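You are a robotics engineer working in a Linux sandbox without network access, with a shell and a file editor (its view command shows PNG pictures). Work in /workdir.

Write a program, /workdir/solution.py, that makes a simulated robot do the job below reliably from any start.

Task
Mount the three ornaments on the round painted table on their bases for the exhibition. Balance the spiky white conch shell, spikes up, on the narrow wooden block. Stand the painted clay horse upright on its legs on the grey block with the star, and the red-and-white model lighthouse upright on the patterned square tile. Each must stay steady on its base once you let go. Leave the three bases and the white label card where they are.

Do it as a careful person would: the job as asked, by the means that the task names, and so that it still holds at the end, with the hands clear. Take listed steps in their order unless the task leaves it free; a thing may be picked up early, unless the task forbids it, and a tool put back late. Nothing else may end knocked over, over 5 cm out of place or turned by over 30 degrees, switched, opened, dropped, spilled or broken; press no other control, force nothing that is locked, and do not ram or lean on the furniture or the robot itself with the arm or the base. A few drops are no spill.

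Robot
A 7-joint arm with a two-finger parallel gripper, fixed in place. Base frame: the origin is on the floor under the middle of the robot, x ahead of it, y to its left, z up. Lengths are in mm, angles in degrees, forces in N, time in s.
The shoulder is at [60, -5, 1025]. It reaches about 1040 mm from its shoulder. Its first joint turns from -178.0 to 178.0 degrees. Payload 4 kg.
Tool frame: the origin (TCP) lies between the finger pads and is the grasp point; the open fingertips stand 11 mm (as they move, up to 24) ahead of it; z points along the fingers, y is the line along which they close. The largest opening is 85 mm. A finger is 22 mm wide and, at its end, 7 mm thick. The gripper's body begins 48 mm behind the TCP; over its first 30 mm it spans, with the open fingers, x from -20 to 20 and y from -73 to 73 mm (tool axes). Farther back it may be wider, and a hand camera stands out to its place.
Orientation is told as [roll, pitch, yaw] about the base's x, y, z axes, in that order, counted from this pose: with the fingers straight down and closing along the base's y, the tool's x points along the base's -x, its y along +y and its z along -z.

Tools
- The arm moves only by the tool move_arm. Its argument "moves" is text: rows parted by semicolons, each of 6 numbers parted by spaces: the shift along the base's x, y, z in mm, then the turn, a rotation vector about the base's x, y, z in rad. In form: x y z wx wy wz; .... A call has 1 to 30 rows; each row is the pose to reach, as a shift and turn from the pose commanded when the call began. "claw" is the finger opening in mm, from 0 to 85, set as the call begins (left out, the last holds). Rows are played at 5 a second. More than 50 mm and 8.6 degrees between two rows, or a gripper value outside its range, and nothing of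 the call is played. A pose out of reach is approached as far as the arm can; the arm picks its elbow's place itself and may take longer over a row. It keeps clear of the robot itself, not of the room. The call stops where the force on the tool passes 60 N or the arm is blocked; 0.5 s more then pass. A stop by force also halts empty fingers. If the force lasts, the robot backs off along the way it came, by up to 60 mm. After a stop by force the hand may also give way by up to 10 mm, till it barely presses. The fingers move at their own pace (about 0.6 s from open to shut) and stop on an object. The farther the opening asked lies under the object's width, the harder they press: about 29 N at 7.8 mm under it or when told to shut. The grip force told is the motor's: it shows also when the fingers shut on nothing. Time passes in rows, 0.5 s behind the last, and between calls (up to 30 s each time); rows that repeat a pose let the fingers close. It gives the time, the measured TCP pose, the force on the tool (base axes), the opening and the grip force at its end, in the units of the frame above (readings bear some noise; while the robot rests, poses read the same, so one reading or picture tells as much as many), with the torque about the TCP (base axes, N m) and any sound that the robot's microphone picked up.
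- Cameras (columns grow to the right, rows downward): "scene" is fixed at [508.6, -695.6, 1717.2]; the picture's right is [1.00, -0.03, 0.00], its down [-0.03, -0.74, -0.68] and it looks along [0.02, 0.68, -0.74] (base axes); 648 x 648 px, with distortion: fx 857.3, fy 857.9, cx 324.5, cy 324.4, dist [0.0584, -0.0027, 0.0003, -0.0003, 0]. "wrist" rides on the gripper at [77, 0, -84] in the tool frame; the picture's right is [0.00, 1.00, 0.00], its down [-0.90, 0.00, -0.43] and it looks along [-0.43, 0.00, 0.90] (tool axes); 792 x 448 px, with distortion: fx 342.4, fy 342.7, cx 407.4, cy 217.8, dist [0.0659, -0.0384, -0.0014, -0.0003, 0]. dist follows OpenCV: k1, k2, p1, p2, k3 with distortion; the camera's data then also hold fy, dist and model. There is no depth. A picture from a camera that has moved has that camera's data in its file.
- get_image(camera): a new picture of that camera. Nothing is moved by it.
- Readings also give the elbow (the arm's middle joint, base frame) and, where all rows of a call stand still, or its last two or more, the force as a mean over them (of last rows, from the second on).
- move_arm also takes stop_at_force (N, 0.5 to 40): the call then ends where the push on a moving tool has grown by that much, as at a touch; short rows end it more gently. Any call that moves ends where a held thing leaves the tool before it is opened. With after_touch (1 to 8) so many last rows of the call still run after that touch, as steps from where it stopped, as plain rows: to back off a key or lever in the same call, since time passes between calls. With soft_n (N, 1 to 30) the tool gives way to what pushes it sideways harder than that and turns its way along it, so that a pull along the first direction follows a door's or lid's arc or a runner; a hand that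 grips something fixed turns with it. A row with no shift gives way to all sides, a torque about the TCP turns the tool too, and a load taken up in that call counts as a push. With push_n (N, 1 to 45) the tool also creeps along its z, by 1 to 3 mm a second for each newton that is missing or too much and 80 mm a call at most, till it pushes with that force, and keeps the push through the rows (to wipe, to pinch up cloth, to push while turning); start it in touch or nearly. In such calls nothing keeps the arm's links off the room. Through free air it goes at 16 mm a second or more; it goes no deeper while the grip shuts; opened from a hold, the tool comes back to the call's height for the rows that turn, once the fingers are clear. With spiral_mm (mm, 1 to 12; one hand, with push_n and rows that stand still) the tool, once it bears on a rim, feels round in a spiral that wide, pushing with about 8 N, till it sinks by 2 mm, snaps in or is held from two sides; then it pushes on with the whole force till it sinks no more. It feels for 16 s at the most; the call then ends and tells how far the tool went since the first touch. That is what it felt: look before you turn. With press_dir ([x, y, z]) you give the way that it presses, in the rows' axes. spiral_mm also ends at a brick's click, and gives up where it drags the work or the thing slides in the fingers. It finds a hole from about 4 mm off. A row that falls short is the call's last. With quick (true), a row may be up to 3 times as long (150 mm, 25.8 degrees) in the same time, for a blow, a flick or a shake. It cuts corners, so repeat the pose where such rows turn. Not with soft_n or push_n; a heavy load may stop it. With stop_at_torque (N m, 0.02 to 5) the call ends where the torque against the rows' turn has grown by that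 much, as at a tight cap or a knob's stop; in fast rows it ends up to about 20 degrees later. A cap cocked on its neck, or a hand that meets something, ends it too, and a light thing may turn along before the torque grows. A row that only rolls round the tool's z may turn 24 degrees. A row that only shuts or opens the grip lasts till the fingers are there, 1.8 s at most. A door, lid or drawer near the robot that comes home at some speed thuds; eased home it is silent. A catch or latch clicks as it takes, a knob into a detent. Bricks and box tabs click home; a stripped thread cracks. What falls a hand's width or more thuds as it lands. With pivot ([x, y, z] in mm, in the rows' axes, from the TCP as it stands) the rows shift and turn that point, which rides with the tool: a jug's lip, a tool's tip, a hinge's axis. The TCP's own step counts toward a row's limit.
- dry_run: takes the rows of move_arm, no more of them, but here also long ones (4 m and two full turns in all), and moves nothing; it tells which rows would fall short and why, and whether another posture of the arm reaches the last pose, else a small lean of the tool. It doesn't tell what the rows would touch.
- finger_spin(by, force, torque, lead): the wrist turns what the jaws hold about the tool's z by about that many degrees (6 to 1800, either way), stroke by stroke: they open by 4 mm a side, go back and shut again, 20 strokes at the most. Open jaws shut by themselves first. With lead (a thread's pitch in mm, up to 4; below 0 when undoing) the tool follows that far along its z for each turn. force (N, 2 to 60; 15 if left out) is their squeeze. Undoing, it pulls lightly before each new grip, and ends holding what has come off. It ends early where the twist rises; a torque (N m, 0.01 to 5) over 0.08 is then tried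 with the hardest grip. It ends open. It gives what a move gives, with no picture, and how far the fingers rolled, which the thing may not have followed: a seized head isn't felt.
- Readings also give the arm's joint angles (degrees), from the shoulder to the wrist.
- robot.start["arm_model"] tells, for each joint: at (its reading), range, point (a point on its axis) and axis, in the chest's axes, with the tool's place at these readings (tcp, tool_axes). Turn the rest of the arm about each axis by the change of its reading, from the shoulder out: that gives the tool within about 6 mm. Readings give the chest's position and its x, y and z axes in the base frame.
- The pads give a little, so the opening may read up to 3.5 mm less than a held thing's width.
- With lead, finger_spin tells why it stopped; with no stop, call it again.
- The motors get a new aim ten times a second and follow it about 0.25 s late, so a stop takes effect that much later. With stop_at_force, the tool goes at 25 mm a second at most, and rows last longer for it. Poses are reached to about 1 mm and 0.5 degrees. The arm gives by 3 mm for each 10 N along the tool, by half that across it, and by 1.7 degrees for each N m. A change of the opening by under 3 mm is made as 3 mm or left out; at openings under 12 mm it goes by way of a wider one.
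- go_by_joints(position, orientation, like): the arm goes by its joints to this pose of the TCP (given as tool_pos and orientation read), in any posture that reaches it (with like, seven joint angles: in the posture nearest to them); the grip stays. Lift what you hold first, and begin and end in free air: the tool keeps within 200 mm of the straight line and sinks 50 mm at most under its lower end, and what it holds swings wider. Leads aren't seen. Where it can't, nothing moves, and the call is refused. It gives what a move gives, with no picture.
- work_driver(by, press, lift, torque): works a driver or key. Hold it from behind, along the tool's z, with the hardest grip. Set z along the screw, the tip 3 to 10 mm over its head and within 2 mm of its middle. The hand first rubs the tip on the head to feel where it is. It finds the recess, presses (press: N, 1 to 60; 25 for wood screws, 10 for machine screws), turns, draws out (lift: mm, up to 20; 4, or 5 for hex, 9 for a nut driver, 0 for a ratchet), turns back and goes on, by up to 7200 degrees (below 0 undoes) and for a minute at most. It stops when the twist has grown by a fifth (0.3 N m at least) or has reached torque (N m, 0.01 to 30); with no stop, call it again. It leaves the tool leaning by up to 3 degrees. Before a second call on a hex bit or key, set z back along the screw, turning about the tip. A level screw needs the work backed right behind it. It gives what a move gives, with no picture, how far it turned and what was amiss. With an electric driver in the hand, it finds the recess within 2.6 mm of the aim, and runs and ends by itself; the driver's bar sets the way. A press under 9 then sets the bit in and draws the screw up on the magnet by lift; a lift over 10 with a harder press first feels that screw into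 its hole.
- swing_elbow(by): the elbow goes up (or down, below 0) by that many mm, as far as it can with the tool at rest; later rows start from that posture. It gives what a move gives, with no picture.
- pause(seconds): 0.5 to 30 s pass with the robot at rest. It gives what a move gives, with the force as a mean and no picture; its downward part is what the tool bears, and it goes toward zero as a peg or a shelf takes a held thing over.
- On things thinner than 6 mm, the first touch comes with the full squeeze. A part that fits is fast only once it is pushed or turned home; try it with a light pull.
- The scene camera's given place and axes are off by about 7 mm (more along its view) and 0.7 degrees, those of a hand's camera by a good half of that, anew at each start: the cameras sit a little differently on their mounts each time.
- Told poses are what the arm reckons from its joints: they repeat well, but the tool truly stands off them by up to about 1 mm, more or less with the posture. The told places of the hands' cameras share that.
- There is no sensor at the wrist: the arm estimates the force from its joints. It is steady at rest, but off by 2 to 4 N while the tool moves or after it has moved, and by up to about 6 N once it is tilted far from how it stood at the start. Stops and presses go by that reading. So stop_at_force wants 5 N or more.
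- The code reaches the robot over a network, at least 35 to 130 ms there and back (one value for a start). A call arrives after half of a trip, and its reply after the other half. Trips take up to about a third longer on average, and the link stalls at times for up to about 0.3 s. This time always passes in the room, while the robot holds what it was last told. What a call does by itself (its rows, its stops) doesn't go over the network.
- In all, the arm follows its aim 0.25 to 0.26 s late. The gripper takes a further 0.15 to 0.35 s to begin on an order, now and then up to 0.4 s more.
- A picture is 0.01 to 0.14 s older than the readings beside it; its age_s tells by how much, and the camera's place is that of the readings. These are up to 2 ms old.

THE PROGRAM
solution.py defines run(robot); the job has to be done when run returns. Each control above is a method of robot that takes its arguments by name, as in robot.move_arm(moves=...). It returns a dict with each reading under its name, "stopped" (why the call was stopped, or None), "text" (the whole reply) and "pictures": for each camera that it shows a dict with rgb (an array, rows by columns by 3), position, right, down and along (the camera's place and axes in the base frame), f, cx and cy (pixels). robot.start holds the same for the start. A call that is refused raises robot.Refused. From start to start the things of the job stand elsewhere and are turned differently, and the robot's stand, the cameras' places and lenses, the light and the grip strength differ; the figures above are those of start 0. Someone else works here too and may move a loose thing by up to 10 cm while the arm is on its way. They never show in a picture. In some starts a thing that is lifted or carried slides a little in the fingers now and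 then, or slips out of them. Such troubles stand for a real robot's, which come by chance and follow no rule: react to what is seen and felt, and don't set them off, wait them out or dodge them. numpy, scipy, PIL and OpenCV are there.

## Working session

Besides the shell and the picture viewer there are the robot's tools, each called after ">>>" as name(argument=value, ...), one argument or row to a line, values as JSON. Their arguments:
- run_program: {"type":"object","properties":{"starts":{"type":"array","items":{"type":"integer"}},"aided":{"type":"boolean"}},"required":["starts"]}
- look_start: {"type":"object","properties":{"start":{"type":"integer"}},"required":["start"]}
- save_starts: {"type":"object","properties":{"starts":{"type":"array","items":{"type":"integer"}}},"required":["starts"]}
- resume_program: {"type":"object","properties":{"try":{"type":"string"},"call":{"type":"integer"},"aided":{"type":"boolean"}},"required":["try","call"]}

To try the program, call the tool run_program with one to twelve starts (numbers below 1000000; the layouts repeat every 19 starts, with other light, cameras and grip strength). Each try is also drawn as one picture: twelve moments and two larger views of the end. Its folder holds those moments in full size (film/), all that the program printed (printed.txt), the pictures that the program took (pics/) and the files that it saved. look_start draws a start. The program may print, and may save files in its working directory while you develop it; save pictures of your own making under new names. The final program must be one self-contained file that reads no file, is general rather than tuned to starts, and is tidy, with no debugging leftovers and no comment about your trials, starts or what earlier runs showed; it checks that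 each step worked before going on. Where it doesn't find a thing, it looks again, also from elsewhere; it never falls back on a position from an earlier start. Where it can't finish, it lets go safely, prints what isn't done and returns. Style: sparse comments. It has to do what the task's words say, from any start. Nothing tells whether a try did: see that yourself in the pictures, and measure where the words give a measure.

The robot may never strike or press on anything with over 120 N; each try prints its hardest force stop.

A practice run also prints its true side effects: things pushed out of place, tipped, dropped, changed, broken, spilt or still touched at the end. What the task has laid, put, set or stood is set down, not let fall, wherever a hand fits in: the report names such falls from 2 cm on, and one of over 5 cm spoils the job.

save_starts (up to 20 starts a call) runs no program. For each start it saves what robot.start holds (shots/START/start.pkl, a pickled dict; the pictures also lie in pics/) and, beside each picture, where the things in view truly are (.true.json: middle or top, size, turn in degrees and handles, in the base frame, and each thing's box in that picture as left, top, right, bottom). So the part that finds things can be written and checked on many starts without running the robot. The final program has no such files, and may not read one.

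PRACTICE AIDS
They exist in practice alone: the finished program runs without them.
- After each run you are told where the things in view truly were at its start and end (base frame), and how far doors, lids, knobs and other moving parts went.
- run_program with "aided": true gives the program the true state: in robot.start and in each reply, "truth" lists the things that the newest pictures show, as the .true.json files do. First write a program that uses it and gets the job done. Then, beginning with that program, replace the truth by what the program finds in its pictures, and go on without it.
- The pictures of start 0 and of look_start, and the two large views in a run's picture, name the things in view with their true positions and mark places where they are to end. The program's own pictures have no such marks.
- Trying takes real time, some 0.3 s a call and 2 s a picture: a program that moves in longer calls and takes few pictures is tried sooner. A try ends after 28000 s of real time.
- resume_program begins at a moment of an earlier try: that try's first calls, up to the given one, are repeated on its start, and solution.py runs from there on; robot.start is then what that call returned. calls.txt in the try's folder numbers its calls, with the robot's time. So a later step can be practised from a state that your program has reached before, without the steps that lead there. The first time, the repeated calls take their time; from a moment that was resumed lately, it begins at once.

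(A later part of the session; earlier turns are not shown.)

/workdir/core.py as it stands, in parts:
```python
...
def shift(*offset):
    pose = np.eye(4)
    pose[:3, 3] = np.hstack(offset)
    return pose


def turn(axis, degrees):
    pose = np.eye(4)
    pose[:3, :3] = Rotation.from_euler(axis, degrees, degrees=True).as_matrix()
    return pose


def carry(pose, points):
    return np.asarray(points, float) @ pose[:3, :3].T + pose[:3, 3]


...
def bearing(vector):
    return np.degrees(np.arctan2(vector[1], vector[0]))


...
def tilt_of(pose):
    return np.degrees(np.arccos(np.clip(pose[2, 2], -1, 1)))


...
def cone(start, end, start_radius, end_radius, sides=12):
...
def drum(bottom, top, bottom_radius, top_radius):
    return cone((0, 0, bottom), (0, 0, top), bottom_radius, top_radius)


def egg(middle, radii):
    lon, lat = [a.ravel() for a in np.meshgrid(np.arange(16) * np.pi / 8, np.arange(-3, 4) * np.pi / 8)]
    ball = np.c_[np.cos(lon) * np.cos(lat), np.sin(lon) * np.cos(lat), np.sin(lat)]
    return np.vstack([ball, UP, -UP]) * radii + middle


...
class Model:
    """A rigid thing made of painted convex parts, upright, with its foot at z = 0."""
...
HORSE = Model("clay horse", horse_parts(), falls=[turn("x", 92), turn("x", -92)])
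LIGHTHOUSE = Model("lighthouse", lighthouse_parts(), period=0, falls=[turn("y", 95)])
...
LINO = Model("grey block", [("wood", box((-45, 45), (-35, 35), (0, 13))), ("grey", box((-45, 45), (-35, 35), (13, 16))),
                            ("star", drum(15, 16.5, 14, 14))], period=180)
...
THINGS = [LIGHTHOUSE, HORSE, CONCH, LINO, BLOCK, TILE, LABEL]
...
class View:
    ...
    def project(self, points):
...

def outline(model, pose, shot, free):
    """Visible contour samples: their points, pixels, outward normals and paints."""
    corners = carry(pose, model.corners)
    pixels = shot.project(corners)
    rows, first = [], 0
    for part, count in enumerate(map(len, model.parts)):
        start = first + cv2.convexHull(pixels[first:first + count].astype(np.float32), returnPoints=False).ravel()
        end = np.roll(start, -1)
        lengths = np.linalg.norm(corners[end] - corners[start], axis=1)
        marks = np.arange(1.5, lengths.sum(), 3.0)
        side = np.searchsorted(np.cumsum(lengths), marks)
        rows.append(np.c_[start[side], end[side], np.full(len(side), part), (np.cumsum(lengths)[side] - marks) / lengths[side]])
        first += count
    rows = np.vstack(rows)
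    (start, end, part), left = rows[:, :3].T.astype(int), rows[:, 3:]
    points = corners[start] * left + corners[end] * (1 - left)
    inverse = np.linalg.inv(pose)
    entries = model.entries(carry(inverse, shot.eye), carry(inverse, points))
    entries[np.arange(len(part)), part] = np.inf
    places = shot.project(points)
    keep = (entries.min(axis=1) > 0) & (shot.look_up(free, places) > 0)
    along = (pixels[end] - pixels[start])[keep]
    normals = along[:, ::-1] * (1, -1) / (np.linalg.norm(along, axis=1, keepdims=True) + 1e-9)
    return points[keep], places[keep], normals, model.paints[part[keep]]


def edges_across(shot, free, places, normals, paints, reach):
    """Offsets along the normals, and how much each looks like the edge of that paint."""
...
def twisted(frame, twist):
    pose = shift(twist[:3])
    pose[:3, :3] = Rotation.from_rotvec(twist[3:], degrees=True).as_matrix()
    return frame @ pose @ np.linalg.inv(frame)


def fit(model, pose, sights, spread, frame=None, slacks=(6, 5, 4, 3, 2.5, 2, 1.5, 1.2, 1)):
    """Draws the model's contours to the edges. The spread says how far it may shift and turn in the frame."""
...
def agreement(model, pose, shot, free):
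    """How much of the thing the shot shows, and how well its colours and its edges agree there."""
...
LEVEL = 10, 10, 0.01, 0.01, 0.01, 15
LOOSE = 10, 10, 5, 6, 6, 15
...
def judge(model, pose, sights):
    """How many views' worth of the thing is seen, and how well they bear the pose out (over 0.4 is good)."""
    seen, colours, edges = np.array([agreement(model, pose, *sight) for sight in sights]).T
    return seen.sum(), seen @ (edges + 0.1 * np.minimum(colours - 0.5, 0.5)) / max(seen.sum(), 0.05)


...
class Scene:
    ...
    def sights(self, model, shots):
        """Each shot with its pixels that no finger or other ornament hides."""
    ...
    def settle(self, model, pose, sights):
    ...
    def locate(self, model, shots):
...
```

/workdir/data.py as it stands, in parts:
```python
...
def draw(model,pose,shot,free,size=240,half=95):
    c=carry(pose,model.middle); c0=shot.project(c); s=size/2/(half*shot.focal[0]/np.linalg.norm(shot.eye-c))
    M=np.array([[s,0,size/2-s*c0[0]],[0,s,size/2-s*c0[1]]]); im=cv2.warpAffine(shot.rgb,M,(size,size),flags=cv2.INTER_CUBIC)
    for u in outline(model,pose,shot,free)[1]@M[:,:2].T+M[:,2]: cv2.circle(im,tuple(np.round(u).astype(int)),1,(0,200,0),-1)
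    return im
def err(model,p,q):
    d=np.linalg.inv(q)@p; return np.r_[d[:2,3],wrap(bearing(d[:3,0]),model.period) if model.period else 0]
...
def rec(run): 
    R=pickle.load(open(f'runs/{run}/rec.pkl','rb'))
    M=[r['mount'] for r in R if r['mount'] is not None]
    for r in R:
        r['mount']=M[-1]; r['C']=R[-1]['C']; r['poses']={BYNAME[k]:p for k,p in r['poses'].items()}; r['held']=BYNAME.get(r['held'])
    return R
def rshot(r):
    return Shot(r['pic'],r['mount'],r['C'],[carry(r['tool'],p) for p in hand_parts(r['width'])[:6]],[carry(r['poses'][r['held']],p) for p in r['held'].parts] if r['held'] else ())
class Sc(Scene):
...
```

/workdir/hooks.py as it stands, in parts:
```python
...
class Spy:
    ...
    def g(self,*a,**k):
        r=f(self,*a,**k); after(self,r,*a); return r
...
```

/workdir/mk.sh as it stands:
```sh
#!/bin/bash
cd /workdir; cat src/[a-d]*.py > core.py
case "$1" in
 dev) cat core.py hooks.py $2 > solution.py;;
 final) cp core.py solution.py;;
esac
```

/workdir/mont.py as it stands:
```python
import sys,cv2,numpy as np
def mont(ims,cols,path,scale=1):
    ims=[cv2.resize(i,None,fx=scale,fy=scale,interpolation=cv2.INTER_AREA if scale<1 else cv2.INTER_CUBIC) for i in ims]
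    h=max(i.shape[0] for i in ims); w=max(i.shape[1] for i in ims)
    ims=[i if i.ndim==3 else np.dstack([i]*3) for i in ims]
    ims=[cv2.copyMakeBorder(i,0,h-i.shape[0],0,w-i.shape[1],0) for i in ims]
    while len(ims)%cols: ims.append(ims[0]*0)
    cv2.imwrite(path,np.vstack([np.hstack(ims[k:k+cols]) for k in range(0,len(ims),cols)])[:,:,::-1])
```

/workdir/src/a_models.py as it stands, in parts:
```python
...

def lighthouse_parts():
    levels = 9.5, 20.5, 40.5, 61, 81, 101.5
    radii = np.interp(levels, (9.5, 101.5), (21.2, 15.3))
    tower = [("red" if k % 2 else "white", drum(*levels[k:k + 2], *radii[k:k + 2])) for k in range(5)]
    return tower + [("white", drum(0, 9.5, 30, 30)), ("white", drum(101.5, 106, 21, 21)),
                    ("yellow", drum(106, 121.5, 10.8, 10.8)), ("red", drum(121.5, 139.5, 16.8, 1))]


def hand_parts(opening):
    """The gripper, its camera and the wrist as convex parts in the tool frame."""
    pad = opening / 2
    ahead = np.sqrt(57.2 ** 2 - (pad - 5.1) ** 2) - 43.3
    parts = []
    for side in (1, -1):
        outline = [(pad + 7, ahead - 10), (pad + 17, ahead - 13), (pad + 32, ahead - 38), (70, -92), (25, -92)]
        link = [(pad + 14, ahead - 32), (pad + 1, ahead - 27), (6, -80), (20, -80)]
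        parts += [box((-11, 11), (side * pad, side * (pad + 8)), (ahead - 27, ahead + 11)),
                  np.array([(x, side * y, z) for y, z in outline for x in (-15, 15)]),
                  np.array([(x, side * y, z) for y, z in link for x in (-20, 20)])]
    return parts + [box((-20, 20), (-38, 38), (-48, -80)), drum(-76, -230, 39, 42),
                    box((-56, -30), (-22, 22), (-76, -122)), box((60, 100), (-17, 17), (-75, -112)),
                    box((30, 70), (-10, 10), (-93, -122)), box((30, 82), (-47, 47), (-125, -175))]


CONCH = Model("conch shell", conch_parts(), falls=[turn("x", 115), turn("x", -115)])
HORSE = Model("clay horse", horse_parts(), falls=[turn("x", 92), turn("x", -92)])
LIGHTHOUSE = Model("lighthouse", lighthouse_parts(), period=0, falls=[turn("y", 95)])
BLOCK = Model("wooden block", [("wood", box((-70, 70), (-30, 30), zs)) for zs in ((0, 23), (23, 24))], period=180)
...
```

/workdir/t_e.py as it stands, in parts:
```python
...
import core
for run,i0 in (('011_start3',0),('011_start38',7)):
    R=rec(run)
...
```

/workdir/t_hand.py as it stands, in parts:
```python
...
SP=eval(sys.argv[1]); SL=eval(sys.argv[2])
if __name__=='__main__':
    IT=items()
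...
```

```bash
cd /workdir; export OMP_NUM_THREADS=1 OPENBLAS_NUM_THREADS=1; for s in 0 3 8 10 12 17; do echo == $s; grep " S " runs/012_start$s/log.txt | tail -7 | grep -E "conch|horse|light"; done; cat > t_v.py <<'E'
from data import *
ims=[]
for s in (0,3,8,10,12,17):
    R=rec(f'012_start{s}'); ims.append(R[-3]['pic']['rgb'][:,130:690])
mont(ims,3,'v/a.png',0.9)
E
python3 t_v.py
```

```text
== 0
116 S lighthouse MISSING true [561.0, -46.0] -21.0 -128.0 96
116 S clay horse [ 633.9  133.1    0.2 -169.3   83.9] [4.96, 0.66] true [624.0, 130.0] 0.0 -170.0 84
116 S conch shell [671.9 -98.6   0.  179.    0. ] [4.63, 0.59] true [670.0, -100.0] 0.0 179.0 0
== 3
142 S lighthouse [502.6  42.1  -8.5 107.7 102.7] [5.0, 0.49] true [496.0, 43.0] -26.0 -176.0 96
142 S clay horse [548.8 227.7   1.3  66.5  87.9] [4.3, 0.67] true [553.0, 234.0] 0.0 66.0 88
142 S conch shell [ 682.3   99.1   -1.5 -172.2   90.9] [5.0, 0.72] true [679.0, 98.0] -20.0 -171.0 90
== 8
133 S lighthouse [470.5 -80.6  -6.6 125.  100.7] [4.97, 0.49] true [478.0, -87.0] -27.0 -144.0 96
133 S clay horse [463.7 103.   -1.5 160.8  90.3] [5.0, 0.66] true [458.0, 99.0] 0.0 161.0 90
133 S conch shell [ 694.4   68.3   -3.  -162.3  127.2] [4.53, 0.7] true [692.0, 69.0] -45.0 -162.0 127
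== 10
135 S lighthouse [486.9  94.6  -6.8  66.  101.6] [4.9, 0.53] true [481.0, 86.0] -26.0 -39.0 96
135 S clay horse [465.  246.6  -1.3 -47.7  90.8] [4.82, 0.69] true [460.0, 243.0] 0.0 -48.0 90
135 S conch shell [663.2 145.7 -15.8   7.9 145.8] [5.0, 0.43] true [662.0, 159.0] -14.0 -173.0 56
== 12
134 S lighthouse [409.2 -71.   -8.2  96.2 102.3] [4.85, 0.5] true [415.0, -71.0] -21.0 -170.0 96
134 S clay horse [538.5 182.8  -0.2 -97.3  89.1] [3.33, 0.67] true [540.0, 175.0] 0.0 -97.0 89
134 S conch shell [ 630.5   55.7   -3.2 -155.7  126.3] [4.7, 0.71] true [628.0, 56.0] -45.0 -156.0 127
== 17
133 S lighthouse MISSING true [496.0, 35.0] -8.0 -65.0 71
133 S clay horse [443.7  56.8  -0.9 -17.   90.2] [4.59, 0.55] true [454.0, 54.0] 0.0 -17.0 90
133 S conch shell [ 667.5 -222.1   -4.1  151.4  113.7] [3.78, 0.71] true [664.0, -226.0] -41.0 151.0 113
```

View /workdir/v/a.png

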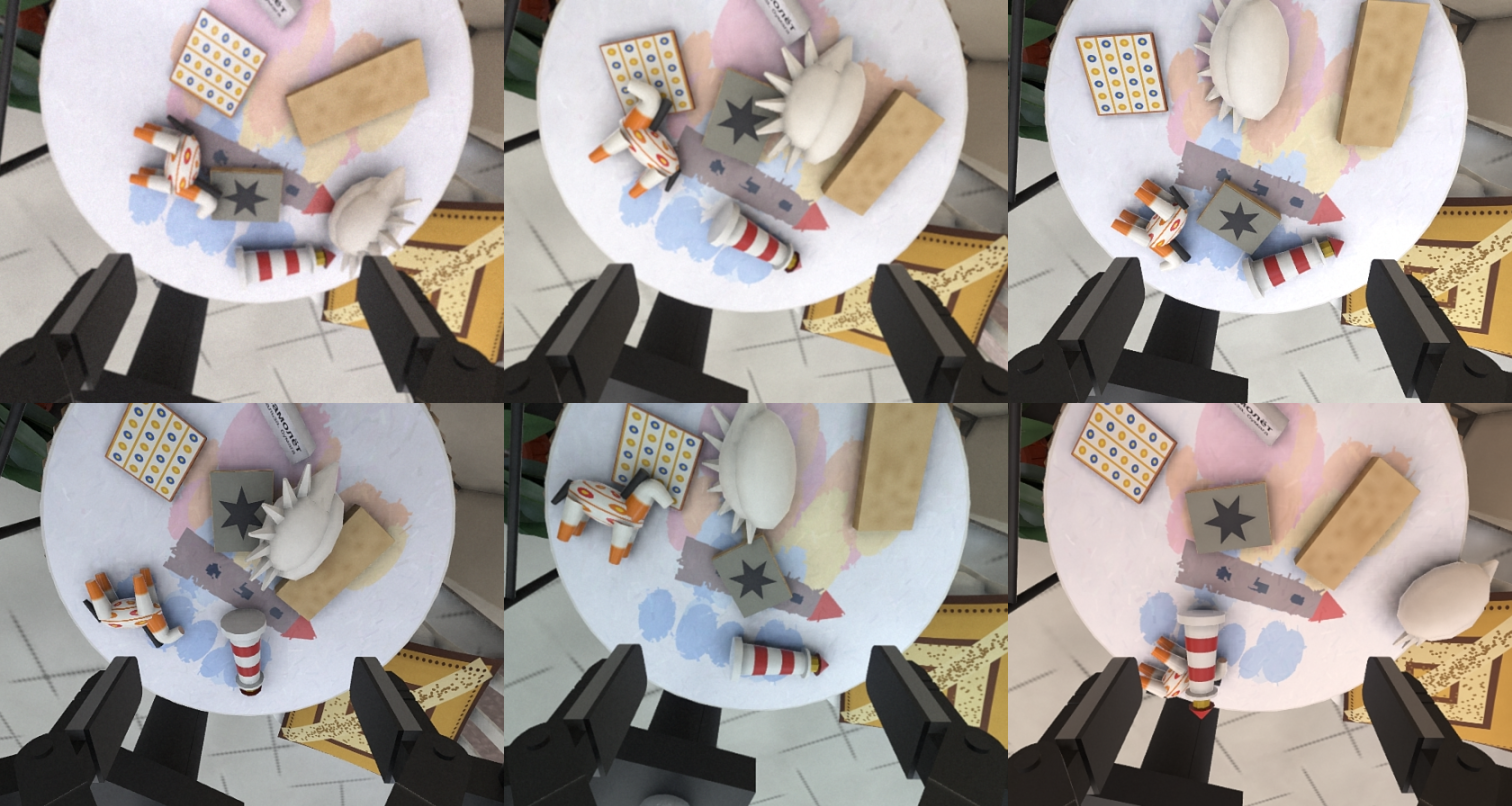

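```bash
cd /workdir; export OMP_NUM_THREADS=1 OPENBLAS_NUM_THREADS=1; cat > t_v.py <<'E'
from data import *
ims=[]
for s in (3,12):
    R=rec(f'012_start{s}'); shots=[rshot(r) for r in R[-5:]]; sc=Sc(R[-1]); si=sc.sights(LIGHTHOUSE,shots)
    print([t for t in R[-1]['truth'] if 'light' in t['name']])
    sc.locate(LIGHTHOUSE,shots); p=sc.poses[LIGHTHOUSE]; print(tilt_of(p),carry(p,[0,0,67.5]),judge(LIGHTHOUSE,p,si))
    for k in range(4):
        p=fit(LIGHTHOUSE,p,si,LOOSE);  print(tilt_of(p),carry(p,[0,0,67.5]),judge(LIGHTHOUSE,p,si))
    ims+=[draw(LIGHTHOUSE,p,*x,size=380,half=85) for x in si[:4]]
mont(ims,4,'v/a.png',1)
E
python3 t_v.py
```

```text
[{'name': 'small model lighthouse', 'centre': [496.0, 43.0, 726.0], 'size': [58.0, 58.0, 135.0], 'yaw': -176.0, 'tilt': 96, 'foot_top_z': [679.0, 774.0]}]
102.65663946277964 [496.02  40.47 725.36] (np.float64(5.0), np.float64(0.49124785616336286))
102.76926867543693 [495.96  40.48 725.26] (np.float64(5.0), np.float64(0.49144169762899))
102.6971299091139 [496.02  40.46 725.46] (np.float64(5.0), np.float64(0.4821716173023578))
102.40684393110212 [495.93  40.36 725.43] (np.float64(5.0), np.float64(0.48124084677071294))
102.35257472466857 [495.9   40.31 725.43] (np.float64(5.0), np.float64(0.48284356027894326))
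[{'name': 'small model lighthouse', 'centre': [415.0, -71.0, 726.0], 'size': [58.0, 58.0, 135.0], 'yaw': -170.0, 'tilt': 96, 'foot_top_z': [684.0, 769.0]}]
102.34005181963825 [415.91 -72.63 725.57] (np.float64(4.8474965526893605), np.float64(0.5044259181525984))
102.3023574583558 [415.78 -72.82 725.18] (np.float64(4.84661850812625), np.float64(0.5058431156479972))
102.3490252658474 [415.77 -72.83 725.16] (np.float64(4.846224368600712), np.float64(0.5063447997418205))
102.16495134335727 [415.73 -72.93 725.03] (np.float64(4.843927323643639), np.float64(0.5032406693557371))
101.91968278697631 [415.67 -73.21 724.72] (np.float64(4.841643204816913), np.float64(0.5028404592983797))
```

View /workdir/v/a.png

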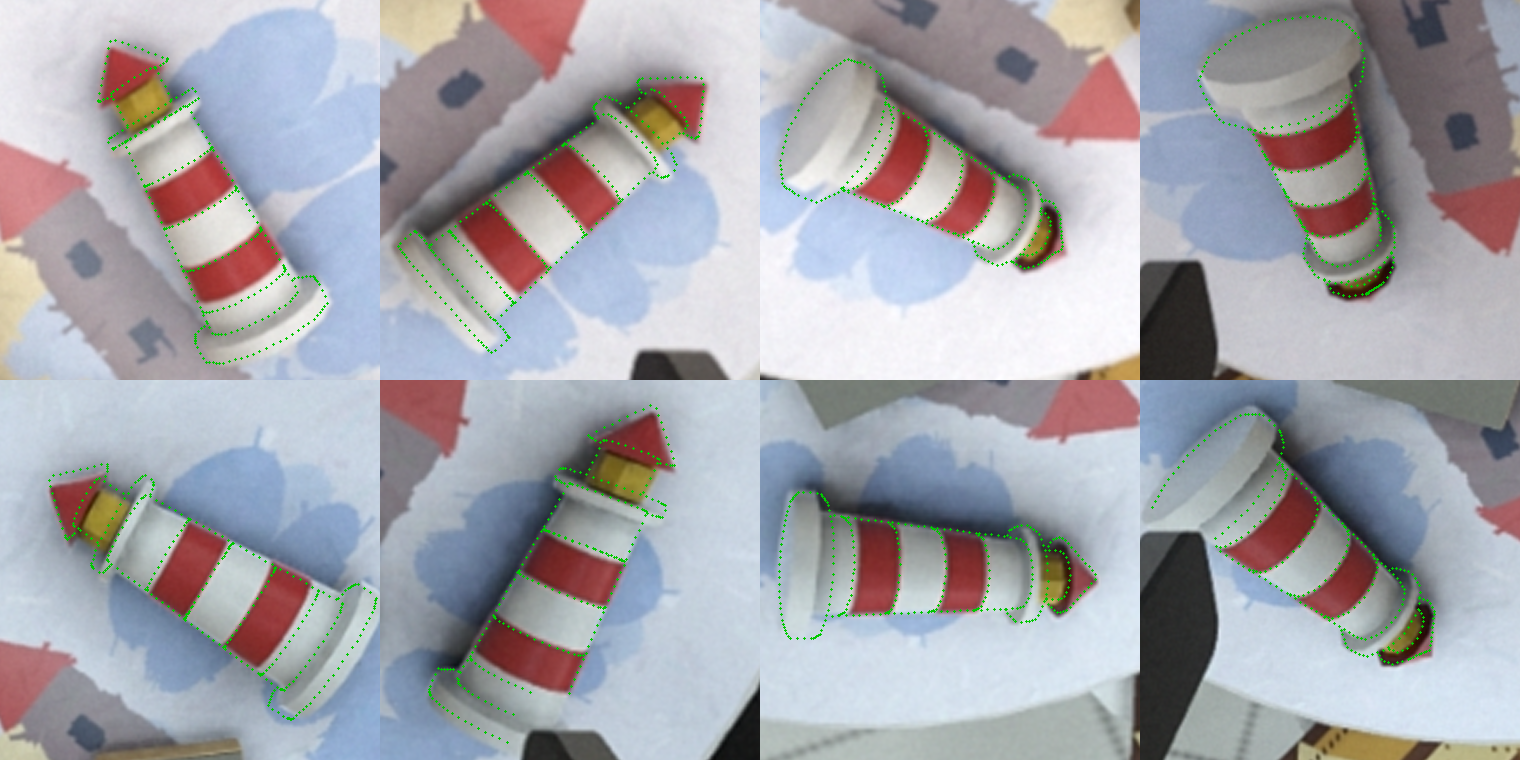

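```bash
cd /workdir; export OMP_NUM_THREADS=1 OPENBLAS_NUM_THREADS=1; cat > refit.py <<'E'
from data import *
import core,inspect
src=inspect.getsource(core.outline).replace("return points[keep], places[keep], normals, model.paints[part[keep]]","return points[keep], places[keep], normals, model.paints[part[keep]], start[keep], end[keep], left[keep]").replace("def outline","def outline2")
exec(src,core.__dict__)
def refine(make,th,prior,groups,iters=(2.5,2,1.5,1.2,1,1,.8,.8,.7,.7)):
    th=np.array(th,float); th0=th.copy(); prior=np.array(prior,float); n=len(th)
    tw=[np.zeros(6) for g in groups]
    for slack in iters:
        M=Model('m',make(th)); dC=[(np.vstack([c for _,c in make(th+np.eye(n)[k]*.05)])-M.corners)/.05 for k in range(n)]
        N=n+6*len(groups); H=np.zeros((N,N)); b=np.zeros(N); H[:n,:n]=np.diag(1/prior**2); b[:n]=-(th-th0)/prior**2; sc=[]
        for gi,(pose0,spread,sights) in enumerate(groups):
            spread=np.array(spread,float); frame=shift(carry(pose0,M.middle)); idx=np.r_[np.arange(n),n+6*gi+np.arange(6)]
            H[idx[n:],idx[n:]]+=1; b[idx[n:]]-=tw[gi]
            now=twisted(frame,tw[gi]*spread); nud=[twisted(frame,(tw[gi]+e)*spread)@np.linalg.inv(now) for e in np.eye(6)*.01]; pose=now@pose0
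            for shot,free in sights:
                pts,pl,nr,pa,s,e,l=core.outline2(M,pose,shot,free)
                if len(pts)<8: continue
                width=slack*max(1,shot.focal[0]/np.linalg.norm(pts.mean(0)-shot.eye))
                off,st=edges_across(shot,free,pl,nr,pa,np.ceil(2.5*width)); st=st**2*np.exp(-.5*(off/width)**2); tot=st.sum(1)+.1; w=st.sum(1)/tot/width**2/4
                mv=[pts+.01*(d[s]*l+d[e]*(1-l))@pose[:3,:3].T for d in dC]+[carry(q,pts) for q in nud]
                J=((shot.project(np.array(mv))-pl)*nr).sum(2)/.01
                H[np.ix_(idx,idx)]+=J*w@J.T; b[idx]+=J*w@(1.3*st@off/tot)
            sc.append(judge(M,pose,sights)[1])
        d=np.linalg.solve(H,b); th+=d[:n]
        for gi in range(len(groups)): tw[gi]+=d[n+6*gi:n+6*gi+6]
    print(np.round(th,1).tolist()); print(np.round(sc,2),np.mean(sc))
    return th,[twisted(shift(carry(g[0],M.middle)),t*np.array(g[1]))@g[0] for g,t in zip(groups,tw)]
def upright_groups(m,runs):
    G=[]
    for run in runs:
        R=rec(run); shots=[rshot(r) for r in R[:5]]; sc=Sc(R[5]); 
        if m in sc.poses: G.append((sc.poses[m],LEVEL,sc.sights(m,shots)))
        for a,b in zip(R,R[1:]):
            if b['held'] is m and a['held'] is None and m in a['poses']:
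                G.append((a['poses'][m],LEVEL,Sc(a).sights(m,[rshot(a)])))
                s=rshot(b); G.append((b['poses'][m],(1,1,1,1,1,1),[(s,s.free)])); break
    return G
RUNS=['010_start2','011_start3','011_start39','011_start42','011_start45','011_start47','011_start53','011_start56']
if __name__=='__main__':
    def make(t):
        levels=[t[0],*t[1:6]]; radii=np.interp(levels,(t[0],t[5]),t[6:8])
        tower=[("red" if k%2 else "white",drum(*levels[k:k+2],*radii[k:k+2])) for k in range(5)]
        return tower+[("white",drum(0,t[0],t[8],t[8])),("white",drum(t[5],t[9],t[10],t[10])),("yellow",drum(t[9],t[11],t[12],t[12])),("red",drum(t[11],t[13],t[14],1))]
    G=upright_groups(LIGHTHOUSE,RUNS)
    for s in (3,8,10,12):
        R=rec(f'012_start{s}'); shots=[rshot(r) for r in R[-5:]]; sc=Sc(R[-1]); si=sc.sights(LIGHTHOUSE,shots); p=sc.poses[LIGHTHOUSE]
        c=carry(p,[0,0,67.5]); c[2]=726.3
        G.append((shift(c)@turn('z',bearing(p[:3,2]))@turn('y',96)@shift(0,0,-67.5),(5,5,.3,.3,.3,5),si))
    th,P=refine(make,[9.5,20.5,40.5,61,81,100,21.2,15.3,29,104,20,120,10.8,136,16],[3]*15,G)
    for p in P[-4:]: print(tilt_of(p),carry(p,[0,0,67.5]))
E
python3 refit.py
```

```text
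[10.9, 28.3, 45.2, 66.3, 83.3, 101.6, 22.2, 15.0, 29.8, 106.7, 20.8, 121.6, 9.9, 138.6, 16.3]
[0.64 0.72 0.69 0.64 0.72 0.72 0.66 0.75 0.74 0.61 0.73 0.68 0.67 0.63 0.68 0.59 0.69 0.72 0.6  0.74 0.71 0.61 0.74 0.74 0.62 0.65 0.64 0.64] 0.6777243266293088
96.38990080131518 [496.6   42.79 726.17]
96.2740591145667 [478.57 -86.78 726.4 ]
96.24072221527877 [480.66  86.76 726.22]
96.34222913722299 [415.52 -70.25 725.89]
```

```bash
cd /workdir; export OMP_NUM_THREADS=1 OPENBLAS_NUM_THREADS=1; sed -i 's/th,P=refine(make,\[9.5.*/th,P=refine(make,[10.9, 28.3, 45.2, 66.3, 83.3, 101.6, 22.2, 15.0, 29.8, 106.7, 20.8, 121.6, 9.9, 138.6, 16.3],[3]*15,G,(2,1.5,1.5,1.2,1.2,1,1,1,.8,.8,.7,.7,.6,.6))\n    M=Model("m",make(th)); mont([draw(M,P[k],*G[k][2][j],size=380,half=85) for k,j in ((-1,0),(-1,1),(-2,2),(-3,3),(0,0),(1,0),(2,0),(5,0))],4,"v\/a.png")/' refit.py; python3 refit.py &
cat > refit2.py <<'E'
from refit import *
def make(t):
    parts = [("dappled", egg((t[0], 0, t[1]), t[2:5])),
             ("orange", cone((t[5], 0, t[6]), (t[7], 0, 80), t[8], t[9])),
             ("white", cone((t[7], 0, 80), (t[10], 0, t[11]), t[9], t[12])),
             ("white", cone((t[13], 0, t[14]), (t[15], 0, t[16]), t[17], t[18])),
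             ("dark", cone((t[19], 0, t[20]), (t[21], 0, t[22]), t[23], t[24])),
             ("dark", cone((t[25], 0, t[26]), (t[27], 0, t[28]), t[29], t[30]))]
    for (hoof, hip), side in itertools.product([(t[31], t[32]), (t[33], t[34])], (1, -1)):
        f=t[35]/51.5
        knee = (hoof + f * (hip - hoof), (t[36]+f*(t[37]-t[36])) * side, t[35]); r=t[38]+f*(t[39]-t[38])
        parts += [("orange", cone((hoof, t[36] * side, 0.5), knee, t[38], r, 8)),
                  ("white", cone(knee, (hip, t[37] * side, t[40]), r, t[39], 8))]
    return parts
T=[-4.5,55,38.5,17,19.5, 24,56,30,13.2,11.2, 34,98,9.6, 33,99,58,88,9.8,7.3, 12.3,70,24.4,107.7,5.3,5.8, -39.6,60,-53.5,30,5.4,2.5, -30.4,-26,27,22.5, 21,13.1,8.9,5,11.3,51.5]
G=upright_groups(HORSE,RUNS)
for s in (0,3,8,10,12,17):
    R=rec(f'012_start{s}'); shots=[rshot(r) for r in R[-5:]]; sc=Sc(R[-1]); G.append((sc.poses[HORSE],(3,3,1,1,1,3),sc.sights(HORSE,shots)))
print(np.round([judge(HORSE,g[0],g[2])[1] for g in G],2))
th,P=refine(make,T,[2]*len(T),G)
M=Model("m",make(th)); mont([draw(M,P[k],*G[k][2][j],size=380,half=75) for k,j in ((-2,1),(-3,1),(-4,2),(-5,3),(0,0),(1,0),(8,0),(5,0))],4,"v/b.png")
E
python3 refit2.py > r2.txt; wait; cat r2.txt
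```

```text
[10.9, 28.3, 45.2, 66.3, 83.2, 101.6, 22.2, 15.0, 29.9, 106.7, 20.8, 121.6, 9.9, 138.6, 16.3]
[0.64 0.72 0.69 0.64 0.73 0.72 0.66 0.76 0.74 0.61 0.73 0.69 0.67 0.63 0.68 0.59 0.69 0.71 0.6  0.75 0.71 0.61 0.76 0.74 0.62 0.65 0.64 0.64] 0.6789754529528348
96.37328844952403 [496.64  42.76 726.17]
96.28197037937326 [478.6  -86.77 726.39]
96.2505293911262 [480.64  86.75 726.2 ]
96.36647637645535 [415.54 -70.25 725.88]
[0.63 0.54 0.57 0.59 0.47 0.58 0.56 0.41 0.32 0.5  0.45 0.52 0.59 0.67 0.71 0.59 0.64 0.68 0.49 0.61 0.71 0.55 0.52 0.54 0.66 0.68 0.65 0.69 0.67 0.55]
[-3.9, 54.4, 39.9, 16.6, 20.5, 23.4, 55.0, 28.7, 12.6, 11.4, 35.0, 96.9, 9.8, 32.4, 99.1, 58.4, 88.1, 10.4, 6.9, 12.7, 69.9, 24.2, 107.3, 5.3, 5.4, -40.0, 59.2, -53.4, 30.0, 5.1, 2.4, -30.7, -26.3, 27.0, 22.9, 21.5, 13.3, 9.1, 4.7, 12.2, 51.0]
[0.61 0.54 0.53 0.57 0.5  0.55 0.56 0.41 0.33 0.48 0.45 0.54 0.57 0.68 0.69 0.58 0.62 0.68 0.49 0.6  0.71 0.54 0.56 0.62 0.67 0.68 0.67 0.69 0.68 0.56] 0.5792965517768992
```

View /workdir/v/b.png

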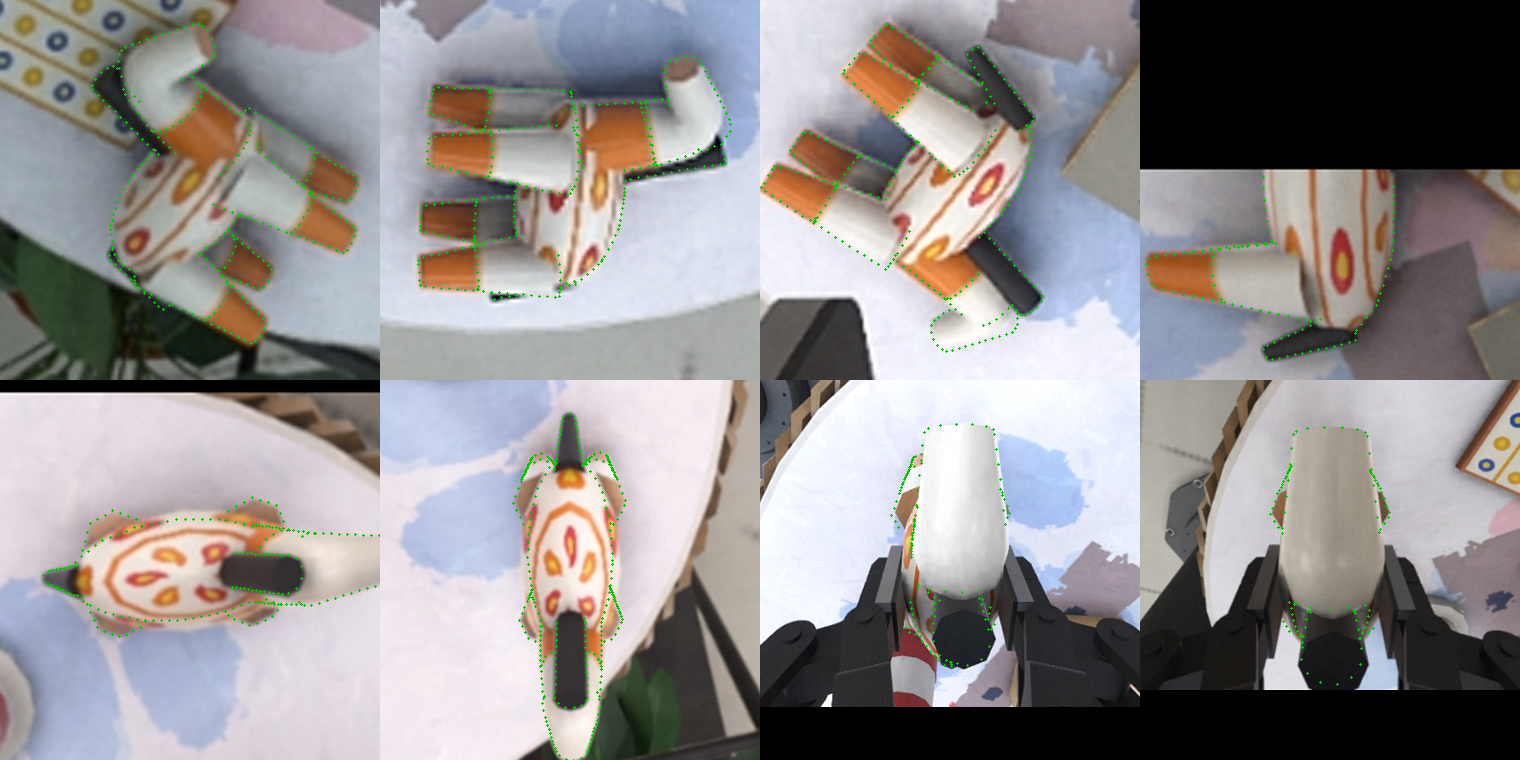

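```bash
cd /workdir; python3 - <<'E'
p='src/a_models.py'; s=open(p).read()
old=s[s.index("def lighthouse_parts"):s.index("def hand_parts")]
new='''def lighthouse_parts():
    levels = 11, 28.3, 45.2, 66.3, 83.2, 101.6
    radii = np.interp(levels, (11, 101.6), (22.2, 15))
    tower = [("red" if k % 2 else "white", drum(*levels[k:k + 2], *radii[k:k + 2])) for k in range(5)]
    return tower + [("white", drum(0, 11, 29.8, 29.8)), ("white", drum(101.6, 106.7, 20.8, 20.8)),
                    ("yellow", drum(106.7, 121.6, 10, 10)), ("red", drum(121.6, 138.6, 16.3, 1))]


'''
s=s.replace(old,new).replace('falls=[turn("x", 115), turn("x", -115)]','falls=[turn("x", a) for a in (113, -127, 80, -80)]').replace('falls=[turn("x", 92), turn("x", -92)]','falls=[turn("x", 89), turn("x", -89)]').replace('falls=[turn("y", 95)]','falls=[turn("y", 96), turn("y", 75)]')
open(p,'w').write(s)
E
./mk.sh; grep -A12 "^1[2-9][0-9] T light" runs/011_start38/log.txt | grep -E " \.| H " | cut -c1-150 | tail -14; echo; awk '$1>=122 && $1<=163' runs/011_start51/log.txt | grep -E " \.| H " | cut -c1-170; python3 - <<'E'
from data import *
for s in (3,8,12,17):
    R=rec(f'012_start{s}'); p=R[-1]['poses'][CONCH]; print(s,p[2,:3],tilt_of(p))
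E
```

```text
141  .75 {'stop_at_force': 5.5} [510.1, 39.0, 803.0] [0.1, 0.1, -179.4] F [-1.9, -0.6, 0.9] w 66.0 0.1 J [ 23  39  27 105 -26  42  19] 
143  .76 {'claw': 0} [510.2, 39.1, 803.3] [0.1, 0.1, -179.4] F [-2.0, -0.7, 1.3] w 39.3 30.6 J [ 23  39  27 105 -26  42  19] 
144  .77 {} [509.8, 38.8, 820.0] [0.1, 0.1, -179.4] F [1.5, 0.1, -1.7] w 39.3 30.3 J [ 24  38  28 104 -24  44  18] 
144 H lighthouse d [-1.5  1.2  1.5] [ 0.5 -0.2  0.3] [0.93, 0.69] [508.1  38.2  15.3   0.3   0.4] true [511.0, 39.0] 17.0 136.0 1
149  .79 {} [663.3, 171.3, 827.5] [0.1, 0.3, -176.0] F [1.1, 1.5, 1.4] w 38.1 30.7 J [ 28  56  28  62 -25  68   3] 
151  .80 {} [750.3, 135.2, 827.8] [0.0, -0.3, -171.7] F [1.9, 1.1, 1.5] w 38.1 30.8 J [ 16  70  26  29 -25  85   4] 
151 H lighthouse d [-1.4  0.9  7.7] [-0.3 -0.3  0.2] [0.93, 0.63] [748.  133.5  16.8   8.1   0.7] true [750.0, 136.0] 18.0 143.0 0
154  .82 {'stop_at_force': 5.5} [752.7, 136.3, 817.9] [-0.3, 0.4, -171.2] F [1.6, -0.8, 2.9] w 38.1 31.1 J [ 17  70  26  30 -25  83   5] stopped in ro
166  .88 {} [578.2, 121.6, 992.9] [0.4, -0.2, -28.1] F [2.7, -0.2, 1.2] w 84.8 0.0 J [ 11  32  -3  72   2  75 138] 
167  .89 {} [570.1, 121.5, 994.2] [-0.1, -0.3, -21.1] F [2.3, 0.1, 1.7] w 84.8 0.1 J [ 11  32  -5  73   3  75 144] 
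170  .91 {} [699.5, 153.9, 994.6] [-0.1, 0.3, -96.0] F [0.1, -1.5, -0.9] w 84.8 0.0 J [ 16  55  12  28 -10  97  74] 
173  .93 {} [717.5, 60.9, 996.1] [0.0, -0.2, -174.2] F [1.5, 0.8, 2.0] w 84.8 0.1 J [  9  56  20  25 -17 100   5] 
175  .95 {} [682.5, 58.3, 914.5] [0.0, 0.1, 140.6] F [1.3, 0.0, 3.1] w 84.8 0.1 J [ 18  51  30  55 -24  79 -32] 
178  .97 {} [676.5, -41.6, 995.0] [0.4, 0.2, 76.7] F [1.1, 1.3, 2.0] w 84.8 0.1 J [ 11  50  42  46 -31  93 -85] 

126  .70 {'stop_at_force': 5.5} [465.7, 94.0, 767.3] [-0.1, 0.0, -161.4] F [1.8, 1.5, -0.3] w 64.1 0.0 J [ -9  44 -32 111  39  36 -30] 
128  .71 {'claw': 0} [465.8, 94.0, 767.5] [0.3, 0.1, -161.5] F [1.0, 2.5, 0.6] w 38.2 38.3 J [ -8  44 -32 111  40  36 -31] 
129  .72 {} [466.3, 94.0, 784.9] [0.3, 0.1, -161.5] F [1.2, 0.4, -2.3] w 38.2 39.2 J [-11  43 -35 111  39  39 -30] 
129 H clay horse d [0.3 0.5 0.4] [0.4 0.2 0.3] [0.94, 0.35] [476.1  95.3  17.   18.2   0.4] true [484.0, 100.0] 17.0 19.0 0
134  .74 {} [667.2, -3.9, 799.9] [0.0, -0.3, -162.9] F [-0.5, 0.1, -1.6] w 38.5 39.1 J [-17  60 -37  66  35  65  -4] 
135  .75 {} [688.8, -20.6, 800.3] [0.0, 0.2, -163.4] F [0.5, 0.4, -2.2] w 38.5 38.7 J [-17  62 -36  61  34  67  -1] 
135 H clay horse d [-2.5  0.8 16.6] [1.8 1.5 0. ] [0.99, 0.49] [696.2 -19.6  15.5  16.5   2.4] true [703.0, -16.0] 16.0 16.0 2
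138  .77 {'stop_at_force': 5.5} [691.6, -18.4, 800.0] [1.7, -1.0, -163.0] F [0.4, 0.9, -1.0] w 38.5 38.8 J [-15  62 -35  59  35  69  -1] stopped in row 7: the force on th
140  .78 {'claw': 64} [691.7, -18.3, 800.0] [1.7, -1.5, -163.0] F [-0.2, 0.9, -0.9] w 64.4 0.0 J [-14  62 -35  58  35  70  -1] 
141  .79 {} [692.4, -17.2, 830.6] [1.7, -1.5, -163.0] F [-0.3, 0.4, -2.1] w 64.4 0.0 J [-14  60 -35  56  34  73   0] 
142  .80 {} [693.9, -14.1, 925.0] [1.7, -1.5, -163.0] F [-0.8, 0.3, 0.3] w 64.4 0.1 J [-12  56 -36  47  31  85   4] 
144  .81 {'claw': 85} [693.9, -14.0, 924.9] [1.7, -1.5, -163.0] F [-0.8, 0.2, 0.4] w 85.3 0.1 J [-12  56 -36  47  31  85   4] 
146  .83 {'claw': 85} [534.2, 9.2, 927.7] [-0.2, 0.1, 179.9] F [0.0, 1.6, -1.3] w 85.3 0.1 J [-24  34 -39  90  23  64 -21] 
148  .85 {'claw': 66} [534.4, 7.9, 878.2] [0.0, -0.3, -173.2] F [1.2, 0.1, -0.8] w 66.2 0.1 J [-23  39 -38  94  27  58 -18] 
153  .87 {'stop_at_force': 5.5} [534.5, 8.3, 803.1] [0.1, 0.2, -175.7] F [1.2, 0.9, 0.2] w 66.2 0.0 J [-20  45 -33  99  32  46 -24] 
154  .88 {'stop_at_force': 5.5} [534.4, 8.6, 803.1] [0.1, 0.2, -175.7] F [1.2, 1.0, 0.3] w 66.2 0.1 J [-20  45 -33  99  32  46 -24] 
156  .89 {'claw': 0} [534.4, 8.6, 803.2] [0.1, 0.2, -175.7] F [1.2, 0.8, 0.4] w 39.6 38.6 J [-20  45 -33  99  32  46 -24] 
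157  .90 {} [534.7, 8.4, 819.6] [0.1, 0.2, -175.7] F [-0.2, 1.3, -2.6] w 39.6 38.6 J [-20  43 -34  98  31  48 -23] 
157 H lighthouse d [-1.4  0.1  1.2] [-0.   0.3  0.2] [0.94, 0.74] [534.1   8.1  15.   19.1   0.5] true [535.0, 9.0] 16.0 -8.0 0
161  .92 {} [670.4, 92.9, 827.7] [0.0, -0.4, -171.5] F [0.4, -0.4, -2.6] w 0.0 23.1 J [ -6  58 -34  62  31  69 -18] stopped in row 13: the held thing left the tool; the c
162  .93 {} [670.5, 93.3, 895.8] [0.0, -0.4, -171.5] F [0.0, -0.3, -1.2] w 0.0 22.7 J [ -5  54 -35  57  28  77 -16] 
3 [-0.16 -0.92 -0.36] 111.34723094829494
8 [-0.13  0.79 -0.6 ] 127.04122486280166
12 [-0.13  0.79 -0.59] 126.46575942054986
17 [ 0.23 -0.83 -0.51] 120.88825170018613
```

```bash
cd /workdir; export OMP_NUM_THREADS=1 OPENBLAS_NUM_THREADS=1; grep -E " S (grey|wood|tile|label)" runs/01[01]_*/log.txt | python3 -c "
import sys,re,collections
D=collections.defaultdict(list)
for l in sys.stdin:
    n=l.split()[2]; m=re.findall(r'\[([\d.]+), ([\d.-]+)\]',l.split('true')[0])
    D[n].append((float(m[0][1]),float(m[0][0])) if m else (0,0))
for n in D: print(n,len(D[n]),sorted(D[n])[:8])
"; cat > t_f.py <<'E'
from data import *
R=rec('011_start51'); I=[i for i,r in enumerate(R) if 93<r['n']<106]; print([(i,R[i]['n']) for i in I])
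rs=[R[i] for i in I[:5]]; shots=[rshot(r) for r in rs]; sc=Sc(rs[0]); prev=sc.poses[LINO]
for m in THINGS[:3]: sc.locate(m,shots)
si=sc.sights(LINO,shots); p=sc.settle(LINO,prev,si); print(err(LINO,p,prev),judge(LINO,p,si),judge(LINO,prev,si),[np.round(agreement(LINO,p,*s),2) for s in si])
mont([draw(LINO,p,*s,size=300) for s in si],5,'v/a.png')
E
python3 t_f.py
```

```text
grey 63 [(0, 0), (0.35, 1.63), (0.38, 1.98), (0.4, 1.9), (0.43, 1.89), (0.43, 1.96), (0.44, 2.22), (0.47, 1.92)]
wooden 63 [(0.69, 1.44), (0.71, 1.1), (0.72, 0.87), (0.72, 1.05), (0.72, 1.1), (0.74, 0.96), (0.74, 1.42), (0.75, 0.63)]
tile 63 [(0.59, 1.67), (0.6, 1.34), (0.6, 1.64), (0.61, 1.7), (0.62, 1.43), (0.62, 1.62), (0.62, 3.5), (0.62, 4.86)]
label 63 [(0.41, 4.5), (0.48, 4.21), (0.49, 4.21), (0.51, 3.96), (0.51, 3.96), (0.52, 3.61), (0.52, 3.61), (0.53, 4.52)]
[(31, 95), (32, 97), (33, 99), (34, 101), (35, 103), (36, 105)]
[ 0.18 -0.63 -0.22] (np.float64(1.4606053429671926), np.float64(0.31059130893308406)) (np.float64(1.4542532322603678), np.float64(0.32885827877575274)) [array([0., 0., 0.]), array([ 0.48, -0.82,  0.36]), array([ 0.31, -0.63,  0.44]), array([ 0.28, -1.19,  0.48]), array([ 0.38, -0.47,  0.51])]
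```

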